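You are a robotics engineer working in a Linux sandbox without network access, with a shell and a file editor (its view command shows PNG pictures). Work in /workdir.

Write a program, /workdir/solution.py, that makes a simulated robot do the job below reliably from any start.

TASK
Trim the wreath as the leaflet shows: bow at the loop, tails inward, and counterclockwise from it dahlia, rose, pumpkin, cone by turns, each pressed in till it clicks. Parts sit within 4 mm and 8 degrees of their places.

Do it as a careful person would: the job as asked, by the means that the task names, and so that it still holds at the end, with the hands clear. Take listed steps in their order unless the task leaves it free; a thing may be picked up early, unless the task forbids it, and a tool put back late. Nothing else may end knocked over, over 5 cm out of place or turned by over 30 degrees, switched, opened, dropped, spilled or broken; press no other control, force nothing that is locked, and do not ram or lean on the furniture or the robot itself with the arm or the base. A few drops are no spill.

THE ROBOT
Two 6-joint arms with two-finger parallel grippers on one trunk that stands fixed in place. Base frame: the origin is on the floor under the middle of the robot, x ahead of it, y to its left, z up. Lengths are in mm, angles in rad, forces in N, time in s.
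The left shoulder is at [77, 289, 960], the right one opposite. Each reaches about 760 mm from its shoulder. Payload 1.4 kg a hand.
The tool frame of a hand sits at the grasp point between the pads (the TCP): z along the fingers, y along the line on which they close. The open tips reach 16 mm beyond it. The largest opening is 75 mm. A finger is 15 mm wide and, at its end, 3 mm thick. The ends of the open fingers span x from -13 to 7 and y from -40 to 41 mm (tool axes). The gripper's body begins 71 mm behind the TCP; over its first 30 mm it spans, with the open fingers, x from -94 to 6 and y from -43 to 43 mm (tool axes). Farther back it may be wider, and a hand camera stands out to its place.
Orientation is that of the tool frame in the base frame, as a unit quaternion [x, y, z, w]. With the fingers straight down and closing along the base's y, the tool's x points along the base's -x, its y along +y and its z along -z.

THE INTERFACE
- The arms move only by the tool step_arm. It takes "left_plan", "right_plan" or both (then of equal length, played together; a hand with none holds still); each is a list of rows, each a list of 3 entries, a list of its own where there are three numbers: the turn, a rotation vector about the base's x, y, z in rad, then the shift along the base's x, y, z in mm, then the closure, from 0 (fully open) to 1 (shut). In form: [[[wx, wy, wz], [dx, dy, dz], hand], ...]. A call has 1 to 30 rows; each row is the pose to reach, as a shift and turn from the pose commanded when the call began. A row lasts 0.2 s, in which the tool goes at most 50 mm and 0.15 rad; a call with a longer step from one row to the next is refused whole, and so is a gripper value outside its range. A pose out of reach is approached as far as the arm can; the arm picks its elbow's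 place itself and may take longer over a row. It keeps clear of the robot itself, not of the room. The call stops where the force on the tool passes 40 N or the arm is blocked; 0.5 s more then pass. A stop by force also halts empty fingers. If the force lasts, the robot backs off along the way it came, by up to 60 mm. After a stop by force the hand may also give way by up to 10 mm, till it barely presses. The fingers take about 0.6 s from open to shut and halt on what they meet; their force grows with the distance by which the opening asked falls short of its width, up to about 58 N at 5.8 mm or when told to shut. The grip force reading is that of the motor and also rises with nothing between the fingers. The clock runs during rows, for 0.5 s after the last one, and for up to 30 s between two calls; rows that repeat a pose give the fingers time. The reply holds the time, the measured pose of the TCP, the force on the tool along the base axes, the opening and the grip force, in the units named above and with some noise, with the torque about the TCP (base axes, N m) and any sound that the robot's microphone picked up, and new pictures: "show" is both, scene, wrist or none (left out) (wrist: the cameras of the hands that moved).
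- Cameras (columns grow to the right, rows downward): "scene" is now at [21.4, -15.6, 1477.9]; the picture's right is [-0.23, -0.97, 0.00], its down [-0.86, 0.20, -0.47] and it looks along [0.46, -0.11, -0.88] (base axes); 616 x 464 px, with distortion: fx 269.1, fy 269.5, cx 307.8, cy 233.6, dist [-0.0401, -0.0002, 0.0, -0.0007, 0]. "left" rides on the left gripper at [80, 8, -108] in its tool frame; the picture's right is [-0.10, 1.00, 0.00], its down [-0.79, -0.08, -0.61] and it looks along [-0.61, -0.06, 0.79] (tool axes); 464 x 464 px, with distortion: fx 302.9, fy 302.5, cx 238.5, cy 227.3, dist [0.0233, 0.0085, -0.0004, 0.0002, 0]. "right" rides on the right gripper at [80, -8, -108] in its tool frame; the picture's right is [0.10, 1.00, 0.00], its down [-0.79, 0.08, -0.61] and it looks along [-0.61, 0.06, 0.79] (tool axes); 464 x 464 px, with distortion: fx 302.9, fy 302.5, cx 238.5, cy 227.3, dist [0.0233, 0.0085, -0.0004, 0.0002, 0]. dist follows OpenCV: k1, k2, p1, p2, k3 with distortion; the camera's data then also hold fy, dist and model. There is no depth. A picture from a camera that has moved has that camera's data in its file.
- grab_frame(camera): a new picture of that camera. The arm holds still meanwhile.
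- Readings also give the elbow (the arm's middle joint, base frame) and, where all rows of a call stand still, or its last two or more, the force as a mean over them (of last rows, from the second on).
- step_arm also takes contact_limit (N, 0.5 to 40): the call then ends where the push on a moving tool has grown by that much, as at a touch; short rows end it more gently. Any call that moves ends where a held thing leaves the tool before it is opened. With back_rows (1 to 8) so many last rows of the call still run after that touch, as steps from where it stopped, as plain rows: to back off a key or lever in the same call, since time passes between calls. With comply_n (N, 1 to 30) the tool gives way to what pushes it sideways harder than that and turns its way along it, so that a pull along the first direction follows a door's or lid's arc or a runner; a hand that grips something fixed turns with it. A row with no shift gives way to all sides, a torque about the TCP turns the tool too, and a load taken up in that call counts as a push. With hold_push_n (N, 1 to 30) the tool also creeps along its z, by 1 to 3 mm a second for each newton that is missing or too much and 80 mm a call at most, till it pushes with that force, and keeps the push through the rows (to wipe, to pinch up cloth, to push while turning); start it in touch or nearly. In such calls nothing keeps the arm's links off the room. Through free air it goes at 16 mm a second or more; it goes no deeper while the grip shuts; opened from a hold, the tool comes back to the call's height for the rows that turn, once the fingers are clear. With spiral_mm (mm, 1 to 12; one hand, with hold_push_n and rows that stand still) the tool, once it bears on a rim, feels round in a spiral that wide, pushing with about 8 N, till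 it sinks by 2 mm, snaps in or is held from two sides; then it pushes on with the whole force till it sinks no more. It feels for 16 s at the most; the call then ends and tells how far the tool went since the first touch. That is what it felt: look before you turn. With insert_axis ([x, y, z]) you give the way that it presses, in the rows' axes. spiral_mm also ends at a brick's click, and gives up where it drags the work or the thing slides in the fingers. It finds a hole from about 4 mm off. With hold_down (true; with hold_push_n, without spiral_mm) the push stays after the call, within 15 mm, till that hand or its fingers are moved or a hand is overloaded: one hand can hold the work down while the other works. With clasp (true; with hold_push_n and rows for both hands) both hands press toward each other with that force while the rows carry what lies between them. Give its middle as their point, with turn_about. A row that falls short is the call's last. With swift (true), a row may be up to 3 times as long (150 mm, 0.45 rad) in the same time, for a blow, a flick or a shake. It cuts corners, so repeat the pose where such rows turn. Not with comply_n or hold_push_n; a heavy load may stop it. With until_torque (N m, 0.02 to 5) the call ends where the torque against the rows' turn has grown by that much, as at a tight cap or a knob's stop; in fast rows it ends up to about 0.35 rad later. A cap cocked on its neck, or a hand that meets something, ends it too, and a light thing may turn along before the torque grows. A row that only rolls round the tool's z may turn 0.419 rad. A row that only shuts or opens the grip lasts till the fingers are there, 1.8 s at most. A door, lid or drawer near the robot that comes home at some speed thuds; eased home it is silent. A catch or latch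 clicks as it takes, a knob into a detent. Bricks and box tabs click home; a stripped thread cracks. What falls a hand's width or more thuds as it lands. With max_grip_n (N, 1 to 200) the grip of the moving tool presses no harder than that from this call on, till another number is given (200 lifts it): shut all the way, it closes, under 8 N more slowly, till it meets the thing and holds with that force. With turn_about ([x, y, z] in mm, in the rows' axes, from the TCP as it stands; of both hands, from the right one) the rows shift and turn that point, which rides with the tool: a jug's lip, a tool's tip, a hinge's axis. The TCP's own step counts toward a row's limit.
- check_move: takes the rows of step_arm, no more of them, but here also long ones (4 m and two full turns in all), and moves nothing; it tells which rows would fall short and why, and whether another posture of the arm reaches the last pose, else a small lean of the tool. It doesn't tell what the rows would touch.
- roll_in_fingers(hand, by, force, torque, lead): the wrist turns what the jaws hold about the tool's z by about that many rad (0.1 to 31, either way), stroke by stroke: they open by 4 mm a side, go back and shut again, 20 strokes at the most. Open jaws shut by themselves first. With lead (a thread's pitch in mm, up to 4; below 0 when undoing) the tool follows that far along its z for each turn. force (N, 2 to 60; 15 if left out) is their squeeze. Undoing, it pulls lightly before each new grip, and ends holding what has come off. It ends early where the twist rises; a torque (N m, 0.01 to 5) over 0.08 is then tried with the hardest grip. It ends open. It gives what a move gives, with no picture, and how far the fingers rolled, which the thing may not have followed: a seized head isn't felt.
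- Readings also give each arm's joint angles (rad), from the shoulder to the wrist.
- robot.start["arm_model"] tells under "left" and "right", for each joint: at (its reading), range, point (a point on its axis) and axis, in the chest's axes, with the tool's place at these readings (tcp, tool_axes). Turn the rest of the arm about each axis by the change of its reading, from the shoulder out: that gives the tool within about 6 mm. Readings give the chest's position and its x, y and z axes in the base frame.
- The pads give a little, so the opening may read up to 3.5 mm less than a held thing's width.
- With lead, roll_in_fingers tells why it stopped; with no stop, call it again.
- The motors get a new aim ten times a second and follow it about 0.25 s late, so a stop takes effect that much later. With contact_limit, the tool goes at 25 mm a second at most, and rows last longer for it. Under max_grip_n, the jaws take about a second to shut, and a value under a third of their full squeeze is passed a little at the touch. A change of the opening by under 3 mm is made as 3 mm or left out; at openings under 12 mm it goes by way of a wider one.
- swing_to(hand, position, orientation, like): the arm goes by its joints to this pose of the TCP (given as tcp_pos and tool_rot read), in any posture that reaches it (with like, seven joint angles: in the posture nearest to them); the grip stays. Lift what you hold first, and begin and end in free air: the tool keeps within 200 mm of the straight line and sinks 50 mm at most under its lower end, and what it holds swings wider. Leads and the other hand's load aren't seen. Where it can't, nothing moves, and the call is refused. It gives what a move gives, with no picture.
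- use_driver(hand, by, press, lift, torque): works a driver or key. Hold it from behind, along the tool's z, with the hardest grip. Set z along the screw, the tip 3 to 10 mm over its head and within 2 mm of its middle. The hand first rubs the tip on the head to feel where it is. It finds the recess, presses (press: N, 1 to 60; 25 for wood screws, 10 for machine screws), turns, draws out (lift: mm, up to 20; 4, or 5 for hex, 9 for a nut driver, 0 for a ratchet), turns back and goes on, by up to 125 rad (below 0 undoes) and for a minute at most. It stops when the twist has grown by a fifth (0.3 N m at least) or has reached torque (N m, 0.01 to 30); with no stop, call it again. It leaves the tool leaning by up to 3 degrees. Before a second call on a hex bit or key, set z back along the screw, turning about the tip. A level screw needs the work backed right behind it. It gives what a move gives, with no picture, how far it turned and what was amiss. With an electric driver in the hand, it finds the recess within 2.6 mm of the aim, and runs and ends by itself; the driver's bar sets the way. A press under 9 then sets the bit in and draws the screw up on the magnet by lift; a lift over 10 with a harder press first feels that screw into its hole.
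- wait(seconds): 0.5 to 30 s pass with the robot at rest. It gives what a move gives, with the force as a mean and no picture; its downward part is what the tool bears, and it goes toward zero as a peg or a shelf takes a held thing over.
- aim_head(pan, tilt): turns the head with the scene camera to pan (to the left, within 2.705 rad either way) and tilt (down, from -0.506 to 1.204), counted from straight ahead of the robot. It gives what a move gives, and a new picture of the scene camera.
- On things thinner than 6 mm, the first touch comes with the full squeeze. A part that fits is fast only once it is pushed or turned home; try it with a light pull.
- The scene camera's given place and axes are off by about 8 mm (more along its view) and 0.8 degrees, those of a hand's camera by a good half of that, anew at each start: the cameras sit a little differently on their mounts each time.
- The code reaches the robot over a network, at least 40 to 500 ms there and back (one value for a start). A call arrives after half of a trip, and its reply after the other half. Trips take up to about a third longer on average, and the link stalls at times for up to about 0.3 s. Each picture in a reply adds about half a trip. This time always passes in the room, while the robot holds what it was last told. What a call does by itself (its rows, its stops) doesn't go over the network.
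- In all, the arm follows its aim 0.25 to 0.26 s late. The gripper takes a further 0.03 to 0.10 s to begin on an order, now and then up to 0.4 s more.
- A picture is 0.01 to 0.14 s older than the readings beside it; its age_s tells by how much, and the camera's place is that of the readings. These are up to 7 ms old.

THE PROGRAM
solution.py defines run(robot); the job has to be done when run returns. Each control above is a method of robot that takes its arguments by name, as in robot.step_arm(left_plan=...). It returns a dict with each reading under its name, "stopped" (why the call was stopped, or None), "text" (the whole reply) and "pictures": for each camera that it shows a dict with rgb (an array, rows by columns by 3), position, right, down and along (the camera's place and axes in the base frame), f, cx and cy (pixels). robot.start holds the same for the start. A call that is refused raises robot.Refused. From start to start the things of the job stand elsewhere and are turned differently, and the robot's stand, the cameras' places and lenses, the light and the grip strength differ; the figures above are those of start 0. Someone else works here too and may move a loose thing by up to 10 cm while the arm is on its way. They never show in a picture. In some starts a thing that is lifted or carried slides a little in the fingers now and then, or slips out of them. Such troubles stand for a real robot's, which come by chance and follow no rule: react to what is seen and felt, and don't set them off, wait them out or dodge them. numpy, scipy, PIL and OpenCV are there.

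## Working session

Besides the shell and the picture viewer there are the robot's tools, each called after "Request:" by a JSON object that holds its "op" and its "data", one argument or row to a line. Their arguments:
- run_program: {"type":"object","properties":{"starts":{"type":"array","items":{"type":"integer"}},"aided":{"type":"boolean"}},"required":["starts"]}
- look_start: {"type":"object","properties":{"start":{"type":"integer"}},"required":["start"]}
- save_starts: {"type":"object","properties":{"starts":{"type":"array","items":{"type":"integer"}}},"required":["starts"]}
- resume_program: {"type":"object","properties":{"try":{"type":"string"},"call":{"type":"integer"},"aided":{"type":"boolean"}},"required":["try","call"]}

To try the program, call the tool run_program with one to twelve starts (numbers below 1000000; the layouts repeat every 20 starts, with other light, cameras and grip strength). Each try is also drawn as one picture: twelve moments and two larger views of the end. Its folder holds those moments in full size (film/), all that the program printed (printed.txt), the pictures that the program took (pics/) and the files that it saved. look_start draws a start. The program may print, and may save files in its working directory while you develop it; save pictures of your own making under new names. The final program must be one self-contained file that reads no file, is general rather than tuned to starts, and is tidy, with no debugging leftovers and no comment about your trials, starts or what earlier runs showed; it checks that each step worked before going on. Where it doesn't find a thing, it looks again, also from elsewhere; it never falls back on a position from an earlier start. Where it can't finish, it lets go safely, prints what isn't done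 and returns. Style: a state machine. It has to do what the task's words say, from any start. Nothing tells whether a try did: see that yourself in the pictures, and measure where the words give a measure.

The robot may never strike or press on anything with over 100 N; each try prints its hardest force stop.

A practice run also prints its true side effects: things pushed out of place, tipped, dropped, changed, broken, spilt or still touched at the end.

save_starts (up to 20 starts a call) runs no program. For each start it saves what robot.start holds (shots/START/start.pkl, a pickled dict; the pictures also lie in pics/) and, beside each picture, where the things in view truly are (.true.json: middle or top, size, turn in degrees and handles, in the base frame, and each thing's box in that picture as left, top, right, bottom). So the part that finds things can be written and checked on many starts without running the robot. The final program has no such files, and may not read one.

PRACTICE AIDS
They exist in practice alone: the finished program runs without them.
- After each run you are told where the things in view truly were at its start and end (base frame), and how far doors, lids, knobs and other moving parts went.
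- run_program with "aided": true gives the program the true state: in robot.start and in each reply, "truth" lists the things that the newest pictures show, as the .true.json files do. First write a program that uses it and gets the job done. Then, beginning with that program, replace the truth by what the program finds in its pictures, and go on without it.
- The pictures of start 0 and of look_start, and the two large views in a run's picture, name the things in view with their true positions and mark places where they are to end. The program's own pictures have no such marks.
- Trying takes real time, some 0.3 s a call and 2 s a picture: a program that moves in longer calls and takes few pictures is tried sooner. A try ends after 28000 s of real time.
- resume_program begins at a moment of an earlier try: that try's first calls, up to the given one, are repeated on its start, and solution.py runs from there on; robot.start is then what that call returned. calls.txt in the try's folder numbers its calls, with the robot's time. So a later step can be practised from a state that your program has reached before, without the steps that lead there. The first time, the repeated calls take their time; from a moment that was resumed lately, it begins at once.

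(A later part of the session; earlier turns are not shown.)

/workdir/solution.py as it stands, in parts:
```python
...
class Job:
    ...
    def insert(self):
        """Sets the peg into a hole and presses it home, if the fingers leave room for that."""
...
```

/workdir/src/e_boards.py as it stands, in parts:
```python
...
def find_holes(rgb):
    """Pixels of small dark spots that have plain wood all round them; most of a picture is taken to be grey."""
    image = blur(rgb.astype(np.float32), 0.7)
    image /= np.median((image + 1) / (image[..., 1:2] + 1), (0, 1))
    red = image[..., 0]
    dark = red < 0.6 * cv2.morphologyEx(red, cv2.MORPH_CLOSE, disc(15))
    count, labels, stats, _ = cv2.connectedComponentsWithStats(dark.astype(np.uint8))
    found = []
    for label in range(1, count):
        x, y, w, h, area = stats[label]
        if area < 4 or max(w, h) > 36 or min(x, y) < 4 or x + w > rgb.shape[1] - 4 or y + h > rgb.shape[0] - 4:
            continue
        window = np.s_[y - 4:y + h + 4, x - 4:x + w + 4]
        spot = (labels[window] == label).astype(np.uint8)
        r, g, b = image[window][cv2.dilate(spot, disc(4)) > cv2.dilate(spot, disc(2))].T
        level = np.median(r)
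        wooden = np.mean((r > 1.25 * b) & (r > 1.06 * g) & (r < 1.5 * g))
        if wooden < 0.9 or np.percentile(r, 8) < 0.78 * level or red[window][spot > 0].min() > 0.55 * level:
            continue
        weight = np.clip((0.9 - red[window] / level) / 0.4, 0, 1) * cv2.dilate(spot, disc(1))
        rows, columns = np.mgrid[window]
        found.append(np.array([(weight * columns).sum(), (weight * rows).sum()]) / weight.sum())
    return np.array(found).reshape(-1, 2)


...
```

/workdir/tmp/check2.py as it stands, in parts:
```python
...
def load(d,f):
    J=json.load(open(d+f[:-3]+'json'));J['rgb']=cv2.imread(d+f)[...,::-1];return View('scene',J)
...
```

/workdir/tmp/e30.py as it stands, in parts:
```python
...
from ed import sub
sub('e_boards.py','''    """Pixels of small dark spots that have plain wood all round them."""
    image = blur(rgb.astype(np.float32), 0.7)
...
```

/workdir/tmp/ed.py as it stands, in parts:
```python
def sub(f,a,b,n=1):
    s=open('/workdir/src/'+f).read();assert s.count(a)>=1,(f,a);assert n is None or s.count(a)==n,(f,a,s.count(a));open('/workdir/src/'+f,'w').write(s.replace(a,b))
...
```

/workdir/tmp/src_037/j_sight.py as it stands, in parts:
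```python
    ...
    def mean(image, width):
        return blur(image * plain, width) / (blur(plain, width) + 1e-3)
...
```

View /workdir/tmp/m.png

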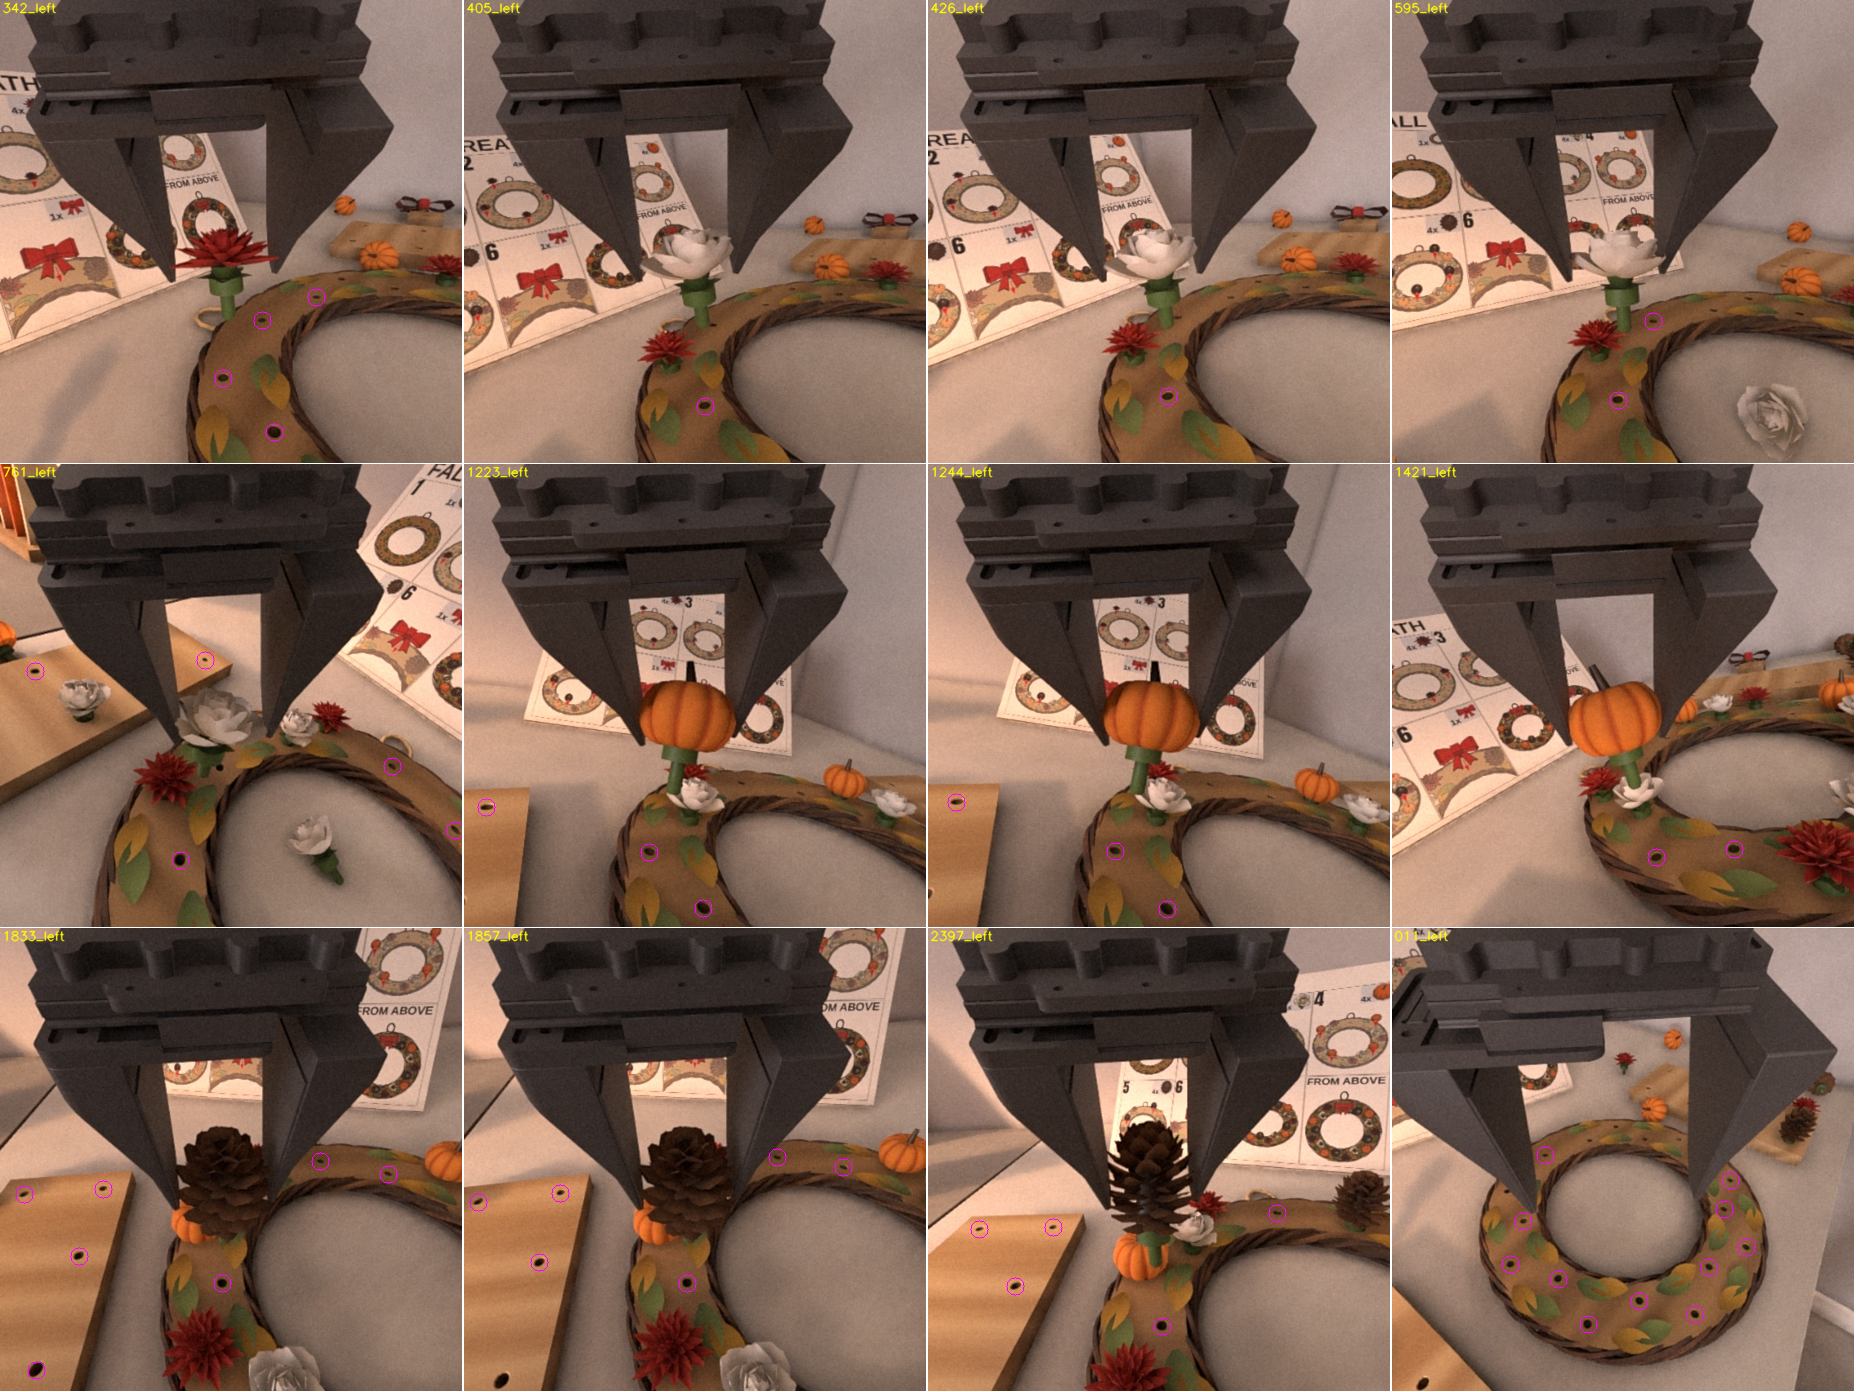

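```bash
cd /workdir; cat > tmp/w4.py <<'E'
import pickle,numpy as np
R=pickle.load(open('/workdir/tmp/w1.pk','rb'))
t=lambda px,a,c,d:np.mean((px[:,0] > a * px[:,2]) & (px[:,0] > c * px[:,1]) & (px[:,0] < d * px[:,1]))>=.9
for lim in ((1.25,1.06,1.5),(1.2,1.06,1.5),(1.25,1.04,1.5),(1.2,1.04,1.5),(1.18,1.03,1.5),(1.2,1.04,1.55)):
    rows=[]
    for (run,h),P in R:
        m=np.array([(t(px,1.25,1.06,1.5),t(px/p[1],*lim),np.median(px[:,0]/px[:,1])/p[1][0]) for p in P for x,y,px in p[2]]);w=m[:,2]>1.1
        rows.append((int((m[:,0]*(1-m[:,1])*w).sum()),int(((1-m[:,0])*m[:,1]).sum()),run,h))
    print(lim,np.array([r[:2] for r in rows]).sum(0),sorted(rows)[-3:])
for (run,h),P in R:
    if (run,h)==('034_start157','right'):
        for p in P:
            for x,y,px in p[2]:
                if t(px,1.25,1.06,1.5) and not t(px/p[1],1.25,1.06,1.5): print(p[0],x,y,p[1].round(2),np.median(px,0).round())
E
python3 tmp/w4.py
```

```text
(1.25, 1.06, 1.5) [135 148] [(6, 2, '037_start238', 'right'), (10, 61, '037_start233', 'left'), (11, 0, '034_start157', 'right')]
(1.2, 1.06, 1.5) [106 166] [(5, 4, '034_start157', 'left'), (10, 61, '037_start233', 'left'), (11, 0, '034_start157', 'right')]
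(1.25, 1.04, 1.5) [135 148] [(6, 2, '037_start238', 'right'), (10, 61, '037_start233', 'left'), (11, 0, '034_start157', 'right')]
(1.2, 1.04, 1.5) [104 166] [(5, 4, '034_start157', 'left'), (10, 61, '037_start233', 'left'), (11, 0, '034_start157', 'right')]
(1.18, 1.03, 1.5) [ 91 181] [(5, 5, '034_start157', 'left'), (10, 61, '037_start233', 'left'), (11, 0, '034_start157', 'right')]
(1.2, 1.04, 1.55) [ 83 268] [(5, 4, '037_start238', 'right'), (10, 65, '037_start233', 'left'), (11, 3, '034_start157', 'right')]
060_right.png 382.5 90.0 [1.06 1.   0.89] [169. 146. 122.]
060_right.png 367.0 176.5 [1.06 1.   0.89] [151. 134. 110.]
060_right.png 350.5 194.5 [1.06 1.   0.89] [145. 117.  88.]
070_right.png 258.5 165.5 [1.04 1.   0.9 ] [76. 66. 52.]
080_right.png 284.0 190.0 [1.05 1.   0.9 ] [103.  79.  50.]
101_right.png 191.0 312.0 [1.05 1.   0.9 ] [124. 107.  82.]
111_right.png 269.0 345.0 [1.05 1.   0.9 ] [130. 104.  78.]
159_right.png 429.5 292.0 [1.07 1.   0.88] [129. 100.  77.]
400_right.png 380.0 67.0 [1.04 1.   0.91] [155. 137. 111.]
400_right.png 308.5 66.0 [1.04 1.   0.91] [142. 122.  86.]
400_right.png 374.0 81.0 [1.04 1.   0.91] [154. 132.  97.]
400_right.png 72.0 388.5 [1.04 1.   0.91] [24. 20. 16.]
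1172_right.png 71.0 388.5 [1.03 1.   0.92] [19. 15. 12.]
```

```bash
cd /workdir; python3 - <<'E'
import sys;sys.path.insert(0,'tmp')
from ed import sub
sub('e_boards.py','(r > 1.25 * b) & (r > 1.06 * g)','(r > 1.18 * b) & (r > 1.04 * g)')
E
python3 dev/build.py final; awk 'length>120' solution.py | wc -l; diff solution.py tmp/final_037.py; python3 - <<'E'
import solution,cv2
print(len(solution.find_holes(cv2.imread('/workdir/runs/037_start233/pics/011_left.png')[...,::-1])))
E
cp solution.py tmp/final_038.py; cp -r src tmp/src_038; rm -rf __pycache__
cat > tmp/ring037.txt <<'E'
230|506 -42|501 -43 -86
231|431 70|427 69 -90
233|531 -30|526 -31 -89
223|431 20|428 20 -91
228|498 -66|494 -64 -86
238|491 62|486 60 -86
222|440 11|433 12 -95
224|482 -26|479 -28 -83
225|481 20|471 17 -90
234|434 60|431 59 -90
232|431 70|428 66 -87
239|481 52|464 48 90
E
```

```text
0
500c500
<     """Pixels of small dark spots that have plain wood all round them; most of a picture is taken to be grey."""
---
>     """Pixels of small dark spots that have plain wood all round them."""
502d501
<     image /= np.median((image + 1) / (image[..., 1:2] + 1), (0, 1))
515c514
<         wooden = np.mean((r > 1.18 * b) & (r > 1.04 * g) & (r < 1.5 * g))
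---
>         wooden = np.mean((r > 1.25 * b) & (r > 1.06 * g) & (r < 1.5 * g))
2325,2326c2324,2325
<         if not any(seen < len(HOLE_KINDS)) and self.handlings < 3:
<             raise Setback("the ring's holes don't show")
---
>         if not any(seen < len(HOLE_KINDS)):
>             raise Setback("the ring's holes aren't where they were")
11
```

Request:
{"op": "run_program", "data": {
  "starts": [233,236,240,241,246,247,249,250,253,255,257]
}}

```text
start 233: the program ran to its end; ended at 3134 s after 1894 calls; force stops 0; side effects: none; picture: runs/038_start233/film.png
truly, at the start (base frame, mm): wreath ring middle [531.0, -30.0, 749.0], turned -90.0 degrees; dahlia pick middle [534.0, -381.0, 762.0], turned 63.0 degrees; rose pick middle [336.0, 280.0, 764.0], turned 167.0 degrees; pumpkin pick middle [679.0, -481.0, 758.0], turned -83.0 degrees; cone pick middle [389.0, 349.0, 760.0], turned -64.0 degrees; dahlia pick middle [536.0, 284.0, 768.0], turned -90.0 degrees; rose pick middle [666.0, 194.0, 764.0], turned -18.0 degrees; pumpkin pick middle [435.0, -431.0, 758.0], turned 102.0 degrees; cone pick middle [375.0, -265.0, 781.0], turned -90.0 degrees; rose pick middle [746.0, 263.0, 764.0], turned 129.0 degrees; pumpkin pick middle [450.0, 353.0, 758.0], turned -159.0 degrees; cone pick middle [606.0, 329.0, 763.0], turned 112.0 degrees; dahlia pick middle [376.0, -346.0, 768.0], turned -90.0 degrees; rose pick middle [458.0, 206.0, 770.0], turned -90.0 degrees; pumpkin pick middle [573.0, -214.0, 758.0], turned 18.0 degrees; cone pick middle [365.0, -470.0, 762.0], turned -25.0 degrees
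truly, at the end (base frame, mm): wreath ring middle [526.0, -29.0, 749.0], turned -89.0 degrees; dahlia pick middle [505.0, -172.0, 766.0], turned 149.0 degrees; rose pick middle [430.0, 58.0, 768.0], turned -133.0 degrees; pumpkin pick middle [416.0, -140.0, 774.0], turned -107.0 degrees; cone pick middle [467.0, -141.0, 779.0], turned 18.0 degrees; dahlia pick middle [625.0, 44.0, 766.0], turned -154.0 degrees; rose pick middle [547.0, -137.0, 768.0], turned -39.0 degrees; pumpkin pick middle [381.0, 38.0, 774.0], turned 164.0 degrees; cone pick middle [608.0, -89.0, 779.0], turned -110.0 degrees; dahlia pick middle [366.0, -58.0, 766.0], turned -157.0 degrees; rose pick middle [575.0, 63.0, 768.0], turned 69.0 degrees; pumpkin pick middle [550.0, 105.0, 774.0], turned 76.0 degrees; cone pick middle [389.0, -12.0, 779.0], turned 116.0 degrees; dahlia pick middle [454.0, 101.0, 766.0], turned -111.0 degrees; rose pick middle [406.0, -93.0, 768.0], turned -163.0 degrees; pumpkin pick middle [597.0, -138.0, 774.0], turned -71.0 degrees
Setback: the fingers got no hold of the rose.
Setback: the way to the rose is blocked.
Setback: no rose is where one seemed to be.
Setback: no rose is where one seemed to be.
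Setback: no rose is where one seemed to be.
Setback: no rose is where one seemed to be.
Setback: no rose is where one seemed to be.
Setback: no rose is where one seemed to be.
Setback: no rose is where one seemed to be.
Setback: no rose is where one seemed to be.
Setback: no cone is where one seemed to be.
Setback: no cone is where one seemed to be.
Setback: no cone is where one seemed to be.
Setback: no cone is where one seemed to be.
Setback: no cone is where one seemed to be.
Setback: no cone is where one seemed to be.
Setback: no cone is where one seemed to be.
Setback: no cone is where one seemed to be.
Setback: no cone is where one seemed to be.
Setback: no cone is where one seemed to be.
Setback: the cone is no longer there.
17 of 17 parts have clicked home.

start 236: the program ran to its end; ended at 2625 s after 1494 calls; force stops 0; side effects: none; picture: runs/038_start236/film.png
truly, at the start (base frame, mm): wreath ring middle [537.0, 66.0, 749.0], turned -93.0 degrees; dahlia pick middle [456.0, -246.0, 768.0], turned -90.0 degrees; rose pick middle [442.0, 471.0, 764.0], turned 45.0 degrees; cone pick middle [302.0, 431.0, 761.0], turned 115.0 degrees; dahlia pick middle [756.0, 462.0, 762.0], turned 104.0 degrees; rose pick middle [695.0, 327.0, 764.0], turned 47.0 degrees; pumpkin pick middle [350.0, -357.0, 758.0], turned 130.0 degrees; cone pick middle [375.0, -165.0, 781.0], turned -90.0 degrees; dahlia pick middle [684.0, -265.0, 762.0], turned 94.0 degrees; rose pick middle [538.0, 306.0, 770.0], turned -90.0 degrees; pumpkin pick middle [533.0, 448.0, 758.0], turned -69.0 degrees; cone pick middle [615.0, 385.0, 781.0], turned -90.0 degrees; dahlia pick middle [376.0, -246.0, 768.0], turned -90.0 degrees; rose pick middle [458.0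, 306.0, 770.0], turned -90.0 degrees; pumpkin pick middle [540.0, -395.0, 758.0], turned 102.0 degrees; cone pick middle [535.0, -245.0, 781.0], turned -90.0 degrees
truly, at the end (base frame, mm): wreath ring middle [519.0, 55.0, 749.0], turned -91.0 degrees; dahlia pick middle [452.0, 188.0, 766.0], turned -118.0 degrees; rose pick middle [575.0, 148.0, 768.0], turned -42.0 degrees; pumpkin pick middle [586.0, -57.0, 774.0], turned 134.0 degrees; cone pick middle [382.0, 78.0, 779.0], turned 39.0 degrees; dahlia pick middle [620.0, 127.0, 766.0], turned 103.0 degrees; rose pick middle [420.0, 147.0, 768.0], turned 59.0 degrees; pumpkin pick middle [376.0, 128.0, 774.0], turned -159.0 degrees; cone pick middle [455.0, -55.0, 779.0], turned -78.0 degrees; dahlia pick middle [493.0, -85.0, 766.0], turned 79.0 degrees; rose pick middle [397.0, -4.0, 768.0], turned -165.0 degrees; pumpkin pick middle [548.0, 188.0, 774.0], turned -178.0 degrees; cone pick middle [499.0, 173.0, 779.0], turned -84.0 degrees; dahlia pick middle [358.0, 35.0, 766.0], turned 52.0 degrees; rose pick middle [538.0, -59.0, 768.0], turned -150.0 degrees; pumpkin pick middle [404.0, -51.0, 774.0], turned -93.0 degrees
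Setback: the cone didn't find its hole.
17 of 17 parts have clicked home.

start 240: the program ran to its end; ended at 2389 s after 1369 calls; force stops 0; side effects: none; picture: runs/038_start240/film.png
truly, at the start (base frame, mm): wreath ring middle [431.0, -80.0, 749.0], turned -90.0 degrees; dahlia pick middle [486.0, -563.0, 762.0], turned -58.0 degrees; rose pick middle [358.0, 236.0, 770.0], turned -90.0 degrees; pumpkin pick middle [435.0, -315.0, 776.0], turned -90.0 degrees; cone pick middle [276.0, 282.0, 759.0], turned -78.0 degrees; dahlia pick middle [506.0, 291.0, 762.0], turned -48.0 degrees; rose pick middle [518.0, 156.0, 770.0], turned -90.0 degrees; pumpkin pick middle [336.0, -483.0, 758.0], turned -30.0 degrees; cone pick middle [275.0, -315.0, 781.0], turned -90.0 degrees; dahlia pick middle [545.0, -470.0, 762.0], turned -161.0 degrees; rose pick middle [438.0, 156.0, 770.0], turned -90.0 degrees; pumpkin pick middle [217.0, 149.0, 758.0], turned 118.0 degrees; cone pick middle [599.0, 241.0, 760.0], turned -53.0 degrees; dahlia pick middle [226.0, -475.0, 762.0], turned 166.0 degrees; rose pick middle [358.0, 156.0, 770.0], turned -90.0 degrees; pumpkin pick middle [561.0, -269.0, 762.0], turned 54.0 degrees
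truly, at the end (base frame, mm): wreath ring middle [426.0, -78.0, 749.0], turned -90.0 degrees; dahlia pick middle [405.0, -219.0, 766.0], turned -10.0 degrees; rose pick middle [481.0, 11.0, 768.0], turned -170.0 degrees; pumpkin pick middle [495.0, -188.0, 774.0], turned -99.0 degrees; cone pick middle [506.0, -138.0, 779.0], turned -80.0 degrees; dahlia pick middle [356.0, 54.0, 766.0], turned -104.0 degrees; rose pick middle [447.0, -190.0, 768.0], turned -141.0 degrees; pumpkin pick middle [313.0, -186.0, 774.0], turned -135.0 degrees; cone pick middle [364.0, -188.0, 779.0], turned 167.0 degrees; dahlia pick middle [528.0, -5.0, 766.0], turned -88.0 degrees; rose pick middle [327.0, 9.0, 768.0], turned 130.0 degrees; pumpkin pick middle [452.0, 56.0, 774.0], turned 106.0 degrees; cone pick middle [403.0, 40.0, 779.0], turned -124.0 degrees; dahlia pick middle [265.0, -101.0, 766.0], turned 56.0 degrees; rose pick middle [303.0, -140.0, 768.0], turned 155.0 degrees; pumpkin pick middle [282.0, -7.0, 774.0], turned -87.0 degrees
17 of 17 parts have clicked home.

start 241: the program ran to its end; ended at 2609 s after 1480 calls; force stops 0; side effects: none; picture: runs/038_start241/film.png
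truly, at the start (base frame, mm): wreath ring middle [473.0, 35.0, 749.0], turned -91.0 degrees; dahlia pick middle [452.0, -461.0, 762.0], turned 33.0 degrees; rose pick middle [655.0, 252.0, 764.0], turned -177.0 degrees; pumpkin pick middle [684.0, -238.0, 758.0], turned -134.0 degrees; cone pick middle [261.0, 351.0, 760.0], turned -163.0 degrees; dahlia pick middle [448.0, 416.0, 762.0], turned 9.0 degrees; rose pick middle [568.0, 256.0, 770.0], turned -90.0 degrees; pumpkin pick middle [405.0, -215.0, 776.0], turned -90.0 degrees; cone pick middle [259.0, -227.0, 760.0], turned -134.0 degrees; dahlia pick middle [598.0, -282.0, 762.0], turned 96.0 degrees; pumpkin pick middle [271.0, 296.0, 758.0], turned 92.0 degrees; cone pick middle [731.0, 348.0, 760.0], turned -8.0 degrees; dahlia pick middle [280.0, -338.0, 762.0], turned -32.0 degrees; rose pick middle [408.0, 256.0, 770.0], turned -90.0 degrees; pumpkin pick middle [607.0, -393.0, 758.0], turned -148.0 degrees; ribbon bow middle [378.0, -345.0, 760.0], turned -159.0 degrees
truly, at the end (base frame, mm): wreath ring middle [468.0, 31.0, 749.0], turned -89.0 degrees; dahlia pick middle [446.0, -110.0, 766.0], turned 101.0 degrees; rose pick middle [372.0, 119.0, 768.0], turned -122.0 degrees; pumpkin pick middle [322.0, 99.0, 774.0], turned -82.0 degrees; cone pick middle [444.0, 149.0, 779.0], turned 133.0 degrees; dahlia pick middle [397.0, 163.0, 766.0], turned -31.0 degrees; rose pick middle [490.0, -81.0, 768.0], turned -128.0 degrees; pumpkin pick middle [357.0, -79.0, 774.0], turned -64.0 degrees; cone pick middle [330.0, 49.0, 779.0], turned -75.0 degrees; dahlia pick middle [566.0, 106.0, 766.0], turned 135.0 degrees; rose pick middle [521.0, 121.0, 768.0], turned 176.0 degrees; pumpkin pick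 middle [492.0, 166.0, 774.0], turned 7.0 degrees; cone pick middle [549.0, -29.0, 779.0], turned -152.0 degrees; dahlia pick middle [306.0, 3.0, 766.0], turned 178.0 degrees; rose pick middle [346.0, -32.0, 768.0], turned 172.0 degrees; pumpkin pick middle [538.0, -78.0, 774.0], turned 116.0 degrees
Setback: no rose is where one seemed to be.
17 of 17 parts have clicked home.

start 246: the program ran to its end; ended at 2875 s after 1524 calls; force stops 0; side effects: none; picture: runs/038_start246/film.png
truly, at the start (base frame, mm): wreath ring middle [428.0, -5.0, 749.0], turned -90.0 degrees; dahlia pick middle [315.0, -380.0, 762.0], turned -55.0 degrees; rose pick middle [236.0, 207.0, 764.0], turned 172.0 degrees; pumpkin pick middle [529.0, -405.0, 758.0], turned 89.0 degrees; cone pick middle [277.0, 356.0, 760.0], turned 65.0 degrees; dahlia pick middle [505.0, 319.0, 762.0], turned -160.0 degrees; rose pick middle [684.0, 212.0, 764.0], turned 32.0 degrees; pumpkin pick middle [590.0, -263.0, 758.0], turned 135.0 degrees; cone pick middle [275.0, -265.0, 781.0], turned -90.0 degrees; rose pick middle [438.0, 206.0, 770.0], turned -90.0 degrees; pumpkin pick middle [389.0, 398.0, 758.0], turned 66.0 degrees; cone pick middle [587.0, 229.0, 760.0], turned -57.0 degrees; dahlia pick middle [222.0, -380.0, 762.0], turned -27.0 degrees; rose pick middle [358.0, 206.0, 770.0], turned -90.0 degrees; pumpkin pick middle [515.0, -265.0, 776.0], turned -90.0 degrees; cone pick middle [487.0, -495.0, 759.0], turned 93.0 degrees
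truly, at the end (base frame, mm): wreath ring middle [424.0, -6.0, 749.0], turned -89.0 degrees; dahlia pick middle [402.0, -147.0, 766.0], turned 118.0 degrees; rose pick middle [446.0, -116.0, 768.0], turned -109.0 degrees; pumpkin pick middle [494.0, -115.0, 774.0], turned 143.0 degrees; cone pick middle [400.0, 112.0, 779.0], turned 128.0 degrees; dahlia pick middle [352.0, 128.0, 766.0], turned 14.0 degrees; rose pick middle [326.0, 86.0, 768.0], turned -33.0 degrees; pumpkin pick middle [279.0, 63.0, 774.0], turned -169.0 degrees; cone pick middle [363.0, -117.0, 779.0], turned 158.0 degrees; dahlia pick middle [522.0, 69.0, 766.0], turned 113.0 degrees; rose pick middle [302.0, -69.0, 768.0], turned 172.0 degrees; pumpkin pick middle [448.0, 129.0, 774.0], turned 49.0 degrees; cone pick middle [286.0, 13.0, 779.0], turned 31.0 degrees; dahlia pick middle [263.0, -31.0, 766.0], turned 73.0 degrees; rose pick middle [479.0, 85.0, 768.0], turned -140.0 degrees; pumpkin pick middle [312.0, -115.0, 774.0], turned 3.0 degrees
Setback: the fingers got no hold of the dahlia.
17 of 17 parts have clicked home.

start 247: the program ran to its end; ended at 2289 s after 1438 calls; force stops 0; side effects: none; picture: runs/038_start247/film.png
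truly, at the start (base frame, mm): wreath ring middle [508.0, 75.0, 749.0], turned -90.0 degrees; dahlia pick middle [486.0, -315.0, 754.0], turned -126.0 degrees; rose pick middle [496.0, 464.0, 764.0], turned 158.0 degrees; pumpkin pick middle [510.0, -114.0, 758.0], turned 20.0 degrees; cone pick middle [357.0, 449.0, 761.0], turned 153.0 degrees; dahlia pick middle [707.0, 362.0, 762.0], turned 65.0 degrees; rose pick middle [737.0, 446.0, 764.0], turned 131.0 degrees; pumpkin pick middle [430.0, -321.0, 758.0], turned 54.0 degrees; cone pick middle [375.0, -165.0, 781.0], turned -90.0 degrees; rose pick middle [538.0, 306.0, 770.0], turned -90.0 degrees; pumpkin pick middle [375.0, 305.0, 776.0], turned -90.0 degrees; cone pick middle [615.0, 385.0, 781.0], turned -90.0 degrees; dahlia pick middle [376.0, -246.0, 768.0], turned -90.0 degrees; rose pick middle [458.0, 306.0, 770.0], turned -90.0 degrees; ribbon bow middle [604.0, -351.0, 759.0], turned -82.0 degrees
truly, at the end (base frame, mm): wreath ring middle [502.0, 72.0, 749.0], turned -89.0 degrees; dahlia pick middle [481.0, -71.0, 766.0], turned 163.0 degrees; rose pick middle [377.0, 11.0, 768.0], turned 55.0 degrees; pumpkin pick middle [573.0, -37.0, 774.0], turned -40.0 degrees; cone pick middle [365.0, 90.0, 779.0], turned 44.0 degrees; dahlia pick middle [601.0, 148.0, 766.0], turned 65.0 degrees; rose pick middle [555.0, 161.0, 768.0], turned 163.0 degrees; pumpkin pick middle [357.0, 140.0, 774.0], turned -163.0 degrees; cone pick middle [442.0, -40.0, 779.0], turned -76.0 degrees; dahlia pick middle [343.0, 45.0, 766.0], turned -5.0 degrees; rose pick middle [526.0, -40.0, 768.0], turned -127.0 degrees; pumpkin pick middle [526.0, 206.0, 774.0], turned 152.0 degrees; cone pick middle [478.0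, 189.0, 779.0], turned -81.0 degrees; dahlia pick middle [430.0, 202.0, 766.0], turned -125.0 degrees; rose pick middle [406.0, 162.0, 768.0], turned -72.0 degrees; pumpkin pick middle [392.0, -39.0, 774.0], turned 105.0 degrees
17 of 17 parts have clicked home.

start 249: the program ran to its end; ended at 2129 s after 1372 calls; force stops 0; side effects: none; picture: runs/038_start249/film.png
truly, at the start (base frame, mm): wreath ring middle [508.0, -20.0, 749.0], turned -92.0 degrees; dahlia pick middle [456.0, -346.0, 768.0], turned -90.0 degrees; rose pick middle [329.0, 198.0, 764.0], turned -11.0 degrees; cone pick middle [375.0, 285.0, 781.0], turned -90.0 degrees; dahlia pick middle [536.0, 284.0, 768.0], turned -90.0 degrees; rose pick middle [618.0, 206.0, 770.0], turned -90.0 degrees; pumpkin pick middle [516.0, -222.0, 759.0], turned -108.0 degrees; cone pick middle [387.0, -459.0, 760.0], turned 165.0 degrees; rose pick middle [445.0, 362.0, 764.0], turned 35.0 degrees; pumpkin pick middle [376.0, 366.0, 758.0], turned 58.0 degrees; cone pick middle [615.0, 285.0, 781.0], turned -90.0 degrees; dahlia pick middle [321.0, -350.0, 762.0], turned 82.0 degrees; rose pick middle [752.0, 221.0, 764.0], turned -97.0 degrees; pumpkin pick middle [690.0, -205.0, 758.0], turned 76.0 degrees; cone pick middle [536.0, -387.0, 768.0], turned 54.0 degrees; ribbon bow middle [580.0, -490.0, 760.0], turned -164.0 degrees
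truly, at the end (base frame, mm): wreath ring middle [503.0, -17.0, 749.0], turned -91.0 degrees; dahlia pick middle [435.0, 119.0, 766.0], turned 19.0 degrees; rose pick middle [560.0, 77.0, 768.0], turned -64.0 degrees; pumpkin pick middle [360.0, 56.0, 774.0], turned -157.0 degrees; cone pick middle [482.0, 102.0, 779.0], turned -130.0 degrees; dahlia pick middle [604.0, 54.0, 766.0], turned -152.0 degrees; rose pick middle [522.0, -127.0, 768.0], turned -93.0 degrees; pumpkin pick middle [570.0, -128.0, 774.0], turned -174.0 degrees; cone pick middle [439.0, -126.0, 779.0], turned 173.0 degrees; dahlia pick middle [343.0, -37.0, 766.0], turned 17.0 degrees; rose pick middle [404.0, 76.0, 768.0], turned 46.0 degrees; pumpkin pick middle [531.0, 117.0, 774.0], turned 86.0 degrees; cone pick middle [366.0, 6.0, 779.0], turned 173.0 degrees; dahlia pick middle [477.0, -159.0, 766.0], turned 152.0 degrees; rose pick middle [382.0, -75.0, 768.0], turned -140.0 degrees; pumpkin pick middle [389.0, -123.0, 774.0], turned 24.0 degrees
Setback: no rose is where one seemed to be.
17 of 17 parts have clicked home.

start 250: the program ran to its end; ended at 2289 s after 1370 calls; force stops 0; side effects: none; picture: runs/038_start250/film.png
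truly, at the start (base frame, mm): wreath ring middle [506.0, -42.0, 749.0], turned -88.0 degrees; rose pick middle [322.0, 365.0, 764.0], turned -105.0 degrees; pumpkin pick middle [461.0, -464.0, 758.0], turned -178.0 degrees; cone pick middle [401.0, 374.0, 759.0], turned 113.0 degrees; dahlia pick middle [555.0, 333.0, 753.0], turned -51.0 degrees; rose pick middle [336.0, 278.0, 764.0], turned -111.0 degrees; pumpkin pick middle [455.0, -265.0, 776.0], turned -90.0 degrees; cone pick middle [375.0, -265.0, 781.0], turned -90.0 degrees; dahlia pick middle [383.0, -458.0, 762.0], turned -130.0 degrees; rose pick middle [538.0, 206.0, 770.0], turned -90.0 degrees; pumpkin pick middle [321.0, 198.0, 762.0], turned 122.0 degrees; cone pick middle [615.0, 285.0, 781.0], turned -90.0 degrees; dahlia pick middle [329.0, -355.0, 762.0], turned 1.0 degrees; rose pick middle [710.0, 293.0, 764.0], turned 159.0 degrees; pumpkin pick middle [656.0, -452.0, 758.0], turned -127.0 degrees; cone pick middle [557.0, -394.0, 759.0], turned -83.0 degrees
truly, at the end (base frame, mm): wreath ring middle [499.0, -39.0, 749.0], turned -87.0 degrees; dahlia pick middle [482.0, -182.0, 766.0], turned 124.0 degrees; rose pick middle [377.0, -106.0, 768.0], turned 123.0 degrees; pumpkin pick middle [351.0, 24.0, 774.0], turned -167.0 degrees; cone pick middle [582.0, -96.0, 779.0], turned -55.0 degrees; dahlia pick middle [596.0, 38.0, 766.0], turned -127.0 degrees; rose pick middle [397.0, 43.0, 768.0], turned 160.0 degrees; pumpkin pick middle [573.0, -145.0, 774.0], turned -88.0 degrees; cone pick middle [442.0, -153.0, 779.0], turned -63.0 degrees; dahlia pick middle [423.0, 90.0, 766.0], turned -70.0 degrees; rose pick middle [525.0, -151.0, 768.0], turned -148.0 degrees; pumpkin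 pick middle [518.0, 96.0, 774.0], turned -131.0 degrees; cone pick middle [361.0, -26.0, 779.0], turned 176.0 degrees; dahlia pick middle [341.0, -71.0, 766.0], turned -34.0 degrees; rose pick middle [546.0, 52.0, 768.0], turned 132.0 degrees; pumpkin pick middle [392.0, -153.0, 774.0], turned 32.0 degrees
Setback: the cone has slipped out of the fingers.
17 of 17 parts have clicked home.

start 253: the program ran to its end; ended at 2247 s after 1388 calls; force stops 0; side effects: none; picture: runs/038_start253/film.png
truly, at the start (base frame, mm): wreath ring middle [531.0, -30.0, 749.0], turned -90.0 degrees; dahlia pick middle [534.0, -381.0, 762.0], turned 63.0 degrees; rose pick middle [336.0, 280.0, 764.0], turned 167.0 degrees; pumpkin pick middle [679.0, -481.0, 758.0], turned -83.0 degrees; cone pick middle [389.0, 349.0, 760.0], turned -64.0 degrees; rose pick middle [666.0, 194.0, 764.0], turned -18.0 degrees; pumpkin pick middle [435.0, -431.0, 758.0], turned 102.0 degrees; cone pick middle [375.0, -265.0, 781.0], turned -90.0 degrees; dahlia pick middle [696.0, -310.0, 762.0], turned -140.0 degrees; pumpkin pick middle [450.0, 353.0, 758.0], turned -159.0 degrees; cone pick middle [606.0, 329.0, 763.0], turned 112.0 degrees; dahlia pick middle [376.0, -346.0, 768.0], turned -90.0 degrees; rose pick middle [458.0, 206.0, 770.0], turned -90.0 degrees; pumpkin pick middle [573.0, -214.0, 758.0], turned 18.0 degrees; cone pick middle [365.0, -470.0, 762.0], turned -25.0 degrees; ribbon bow middle [547.0, -491.0, 754.0], turned 15.0 degrees
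truly, at the end (base frame, mm): wreath ring middle [517.0, -26.0, 749.0], turned -88.0 degrees; dahlia pick middle [499.0, -169.0, 766.0], turned 148.0 degrees; rose pick middle [536.0, -137.0, 768.0], turned 69.0 degrees; pumpkin pick middle [408.0, -139.0, 774.0], turned -86.0 degrees; cone pick middle [459.0, -139.0, 779.0], turned 10.0 degrees; dahlia pick middle [614.0, 49.0, 766.0], turned -155.0 degrees; rose pick middle [419.0, 62.0, 768.0], turned -88.0 degrees; pumpkin pick middle [370.0, 39.0, 774.0], turned 164.0 degrees; cone pick middle [600.0, -84.0, 779.0], turned -103.0 degrees; dahlia pick middle [357.0, -58.0, 766.0], turned -157.0 degrees; rose pick middle [564.0, 66.0, 768.0], turned 91.0 degrees; pumpkin pick middle [538.0, 109.0, 774.0], turned 93.0 degrees; cone pick middle [379.0, -11.0, 779.0], turned 179.0 degrees; dahlia pick middle [442.0, 103.0, 766.0], turned -103.0 degrees; rose pick middle [398.0, -92.0, 768.0], turned -161.0 degrees; pumpkin pick middle [590.0, -134.0, 774.0], turned -59.0 degrees
17 of 17 parts have clicked home.

start 255: the program ran to its end; ended at 2421 s after 1483 calls; force stops 0; side effects: none; picture: runs/038_start255/film.png
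truly, at the start (base frame, mm): wreath ring middle [495.0, 36.0, 749.0], turned -93.0 degrees; dahlia pick middle [406.0, -296.0, 768.0], turned -90.0 degrees; rose pick middle [419.0, 390.0, 764.0], turned 154.0 degrees; pumpkin pick middle [485.0, -215.0, 776.0], turned -90.0 degrees; cone pick middle [286.0, 367.0, 759.0], turned -75.0 degrees; dahlia pick middle [560.0, 417.0, 762.0], turned -171.0 degrees; rose pick middle [632.0, 328.0, 764.0], turned 179.0 degrees; pumpkin pick middle [578.0, -157.0, 762.0], turned 35.0 degrees; cone pick middle [260.0, -254.0, 760.0], turned 176.0 degrees; dahlia pick middle [623.0, -282.0, 762.0], turned 33.0 degrees; rose pick middle [488.0, 256.0, 770.0], turned -90.0 degrees; pumpkin pick middle [252.0, 299.0, 762.0], turned 173.0 degrees; cone pick middle [705.0, 338.0, 759.0], turned 114.0 degrees; dahlia pick middle [322.0, -422.0, 762.0], turned 92.0 degrees; rose pick middle [408.0, 256.0, 770.0], turned -90.0 degrees; pumpkin pick middle [589.0, -341.0, 758.0], turned 70.0 degrees
truly, at the end (base frame, mm): wreath ring middle [495.0, 35.0, 749.0], turned -92.0 degrees; dahlia pick middle [335.0, 16.0, 766.0], turned 9.0 degrees; rose pick middle [401.0, 131.0, 768.0], turned -34.0 degrees; pumpkin pick middle [561.0, -77.0, 774.0], turned -155.0 degrees; cone pick middle [358.0, 59.0, 779.0], turned 135.0 degrees; dahlia pick middle [597.0, 104.0, 766.0], turned 179.0 degrees; rose pick middle [369.0, -23.0, 768.0], turned 132.0 degrees; pumpkin pick middle [525.0, 168.0, 774.0], turned -53.0 degrees; cone pick middle [573.0, -28.0, 779.0], turned -176.0 degrees; dahlia pick middle [468.0, -105.0, 766.0], turned 63.0 degrees; rose pick middle [513.0, -78.0, 768.0], turned -132.0 degrees; pumpkin pick middle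 [353.0, 109.0, 774.0], turned -149.0 degrees; cone pick middle [476.0, 153.0, 779.0], turned -128.0 degrees; dahlia pick middle [430.0, 169.0, 766.0], turned -76.0 degrees; rose pick middle [554.0, 123.0, 768.0], turned -144.0 degrees; pumpkin pick middle [379.0, -70.0, 774.0], turned 139.0 degrees
Setback: the dahlia is no longer there.
17 of 17 parts have clicked home.

start 257: the program ran to its end; ended at 2525 s after 1372 calls; force stops 0; side effects: none; picture: runs/038_start257/film.png
truly, at the start (base frame, mm): wreath ring middle [444.0, 20.0, 749.0], turned -94.0 degrees; dahlia pick middle [356.0, -296.0, 768.0], turned -90.0 degrees; rose pick middle [317.0, 407.0, 764.0], turned -17.0 degrees; cone pick middle [235.0, 404.0, 759.0], turned 58.0 degrees; dahlia pick middle [436.0, 334.0, 768.0], turned -90.0 degrees; rose pick middle [509.0, 378.0, 764.0], turned -86.0 degrees; pumpkin pick middle [355.0, -215.0, 776.0], turned -90.0 degrees; cone pick middle [275.0, -215.0, 781.0], turned -90.0 degrees; dahlia pick middle [261.0, -422.0, 762.0], turned -73.0 degrees; rose pick middle [405.0, 412.0, 764.0], turned -25.0 degrees; pumpkin pick middle [242.0, 252.0, 770.0], turned 101.0 degrees; cone pick middle [586.0, 249.0, 760.0], turned -157.0 degrees; dahlia pick middle [232.0, -315.0, 762.0], turned -113.0 degrees; rose pick middle [696.0, 293.0, 764.0], turned -10.0 degrees; pumpkin pick middle [594.0, -236.0, 758.0], turned -132.0 degrees; cone pick middle [588.0, -414.0, 759.0], turned -23.0 degrees
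truly, at the end (base frame, mm): wreath ring middle [440.0, 21.0, 749.0], turned -94.0 degrees; dahlia pick middle [546.0, 86.0, 766.0], turned -114.0 degrees; rose pick middle [502.0, 107.0, 768.0], turned -144.0 degrees; pumpkin pick middle [301.0, 101.0, 774.0], turned 153.0 degrees; cone pick middle [425.0, 140.0, 779.0], turned 121.0 degrees; dahlia pick middle [380.0, 159.0, 766.0], turned -19.0 degrees; rose pick middle [452.0, -94.0, 768.0], turned 177.0 degrees; pumpkin pick middle [321.0, -80.0, 774.0], turned -3.0 degrees; cone pick middle [371.0, -85.0, 779.0], turned 158.0 degrees; dahlia pick middle [407.0, -118.0, 766.0], turned 99.0 degrees; rose pick middle [350.0, 120.0, 768.0], turned -47.0 degrees; pumpkin pick middle [475.0, 153.0, 774.0], turned 129.0 degrees; cone pick middle [304.0, 50.0, 779.0], turned -159.0 degrees; dahlia pick middle [279.0, 5.0, 766.0], turned -108.0 degrees; rose pick middle [315.0, -27.0, 768.0], turned -54.0 degrees; pumpkin pick middle [502.0, -93.0, 774.0], turned 134.0 degrees
Setback: no rose is where one seemed to be.
Setback: the cone is no longer there.
17 of 17 parts have clicked home.
```

```bash
cd /workdir
cat > tmp/end038.txt <<'E'
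233|531 -30|526 -29 -89|d 505 -172 766;r 430 58 768;p 416 -140 774;c 467 -141 779;d 625 44 766;r 547 -137 768;p 381 38 774;c 608 -89 779;d 366 -58 766;r 575 63 768;p 550 105 774;c 389 -12 779;d 454 101 766;r 406 -93 768;p 597 -138 774
236|537 66|519 55 -91|d 452 188 766;r 575 148 768;p 586 -57 774;c 382 78 779;d 620 127 766;r 420 147 768;p 376 128 774;c 455 -55 779;d 493 -85 766;r 397 -4 768;p 548 188 774;c 499 173 779;d 358 35 766;r 538 -59 768;p 404 -51 774
240|431 -80|426 -78 -90|d 405 -219 766;r 481 11 768;p 495 -188 774;c 506 -138 779;d 356 54 766;r 447 -190 768;p 313 -186 774;c 364 -188 779;d 528 -5 766;r 327 9 768;p 452 56 774;c 403 40 779;d 265 -101 766;r 303 -140 768;p 282 -7 774
241|473 35|468 31 -89|d 446 -110 766;r 372 119 768;p 322 99 774;c 444 149 779;d 397 163 766;r 490 -81 768;p 357 -79 774;c 330 49 779;d 566 106 766;r 521 121 768;p 492 166 774;c 549 -29 779;d 306 3 766;r 346 -32 768;p 538 -78 774
246|428 -5|424 -6 -89|d 402 -147 766;r 446 -116 768;p 494 -115 774;c 400 112 779;d 352 128 766;r 326 86 768;p 279 63 774;c 363 -117 779;d 522 69 766;r 302 -69 768;p 448 129 774;c 286 13 779;d 263 -31 766;r 479 85 768;p 312 -115 774
247|508 75|502 72 -89|d 481 -71 766;r 377 11 768;p 573 -37 774;c 365 90 779;d 601 148 766;r 555 161 768;p 357 140 774;c 442 -40 779;d 343 45 766;r 526 -40 768;p 526 206 774;c 478 189 779;d 430 202 766;r 406 162 768;p 392 -39 774
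249|508 -20|503 -17 -91|d 435 119 766;r 560 77 768;p 360 56 774;c 482 102 779;d 604 54 766;r 522 -127 768;p 570 -128 774;c 439 -126 779;d 343 -37 766;r 404 76 768;p 531 117 774;c 366 6 779;d 477 -159 766;r 382 -75 768;p 389 -123 774
250|506 -42|499 -39 -87|d 482 -182 766;r 377 -106 768;p 351 24 774;c 582 -96 779;d 596 38 766;r 397 43 768;p 573 -145 774;c 442 -153 779;d 423 90 766;r 525 -151 768;p 518 96 774;c 361 -26 779;d 341 -71 766;r 546 52 768;p 392 -153 774
253|531 -30|517 -26 -88|d 499 -169 766;r 536 -137 768;p 408 -139 774;c 459 -139 779;d 614 49 766;r 419 62 768;p 370 39 774;c 600 -84 779;d 357 -58 766;r 564 66 768;p 538 109 774;c 379 -11 779;d 442 103 766;r 398 -92 768;p 590 -134 774
255|495 36|495 35 -92|d 335 16 766;r 401 131 768;p 561 -77 774;c 358 59 779;d 597 104 766;r 369 -23 768;p 525 168 774;c 573 -28 779;d 468 -105 766;r 513 -78 768;p 353 109 774;c 476 153 779;d 430 169 766;r 554 123 768;p 379 -70 774
257|444 20|440 21 -94|d 546 86 766;r 502 107 768;p 301 101 774;c 425 140 779;d 380 159 766;r 452 -94 768;p 321 -80 774;c 371 -85 779;d 407 -118 766;r 350 120 768;p 475 153 774;c 304 50 779;d 279 5 766;r 315 -27 768;p 502 -93 774
E
timeout 400 python3 tmp/check.py 038; cmp solution.py tmp/final_038.py && cmp solution.py runs/038_start257/solution.py && echo same; grep -nE "open\(|#dev|truth|pickle|imwrite|note\(" solution.py; grep -n "#" solution.py | grep -v -- '-----' | head
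```

```text
233 True worst xy {'d': 1.6, 'r': 4.0, 'p': 0.8, 'c': 1.0} ring moved 5 | px rest 1.1 | bow turn 1.0 deg, off 0.6 mm
236 True worst xy {'d': 1.7, 'r': 4.0, 'p': 0.7, 'c': 0.8} ring moved 21 | px rest 1.1 | bow turn 0.4 deg, off 0.7 mm
240 True worst xy {'d': 1.4, 'r': 3.8, 'p': 0.4, 'c': 1.1} ring moved 5 | px rest 0.9 | bow turn 0.0 deg, off 1.1 mm
241 True worst xy {'d': 2.0, 'r': 3.1, 'p': 0.7, 'c': 0.6} ring moved 6 | px rest 0.8 | bow turn -1.1 deg, off 3.4 mm
246 True worst xy {'d': 1.4, 'r': 3.8, 'p': 0.7, 'c': 0.6} ring moved 4 | px rest 0.9 | bow turn -0.5 deg, off 1.1 mm
247 True worst xy {'d': 1.6, 'r': 3.7, 'p': 0.8, 'c': 0.4} ring moved 7 | px rest 1.0 | bow turn -1.2 deg, off 0.0 mm
249 True worst xy {'d': 1.8, 'r': 4.0, 'p': 0.9, 'c': 0.9} ring moved 6 | px rest 1.5 | bow turn -2.4 deg, off 3.2 mm
250 True worst xy {'d': 1.5, 'r': 3.4, 'p': 1.0, 'c': 0.5} ring moved 8 | px rest 0.9 | bow turn 0.9 deg, off 1.4 mm
253 True worst xy {'d': 1.5, 'r': 3.6, 'p': 0.7, 'c': 0.8} ring moved 15 | px rest 1.5 | bow turn -0.2 deg, off 2.2 mm
255 True worst xy {'d': 1.7, 'r': 3.4, 'p': 0.7, 'c': 0.7} ring moved 1 | px rest 1.0 | bow turn -0.8 deg, off 1.2 mm
257 True worst xy {'d': 2.1, 'r': 3.1, 'p': 0.8, 'c': 1.0} ring moved 4 | px rest 1.0 | bow turn -0.2 deg, off 2.8 mm
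same
2414:    # Steps that the states share.
```

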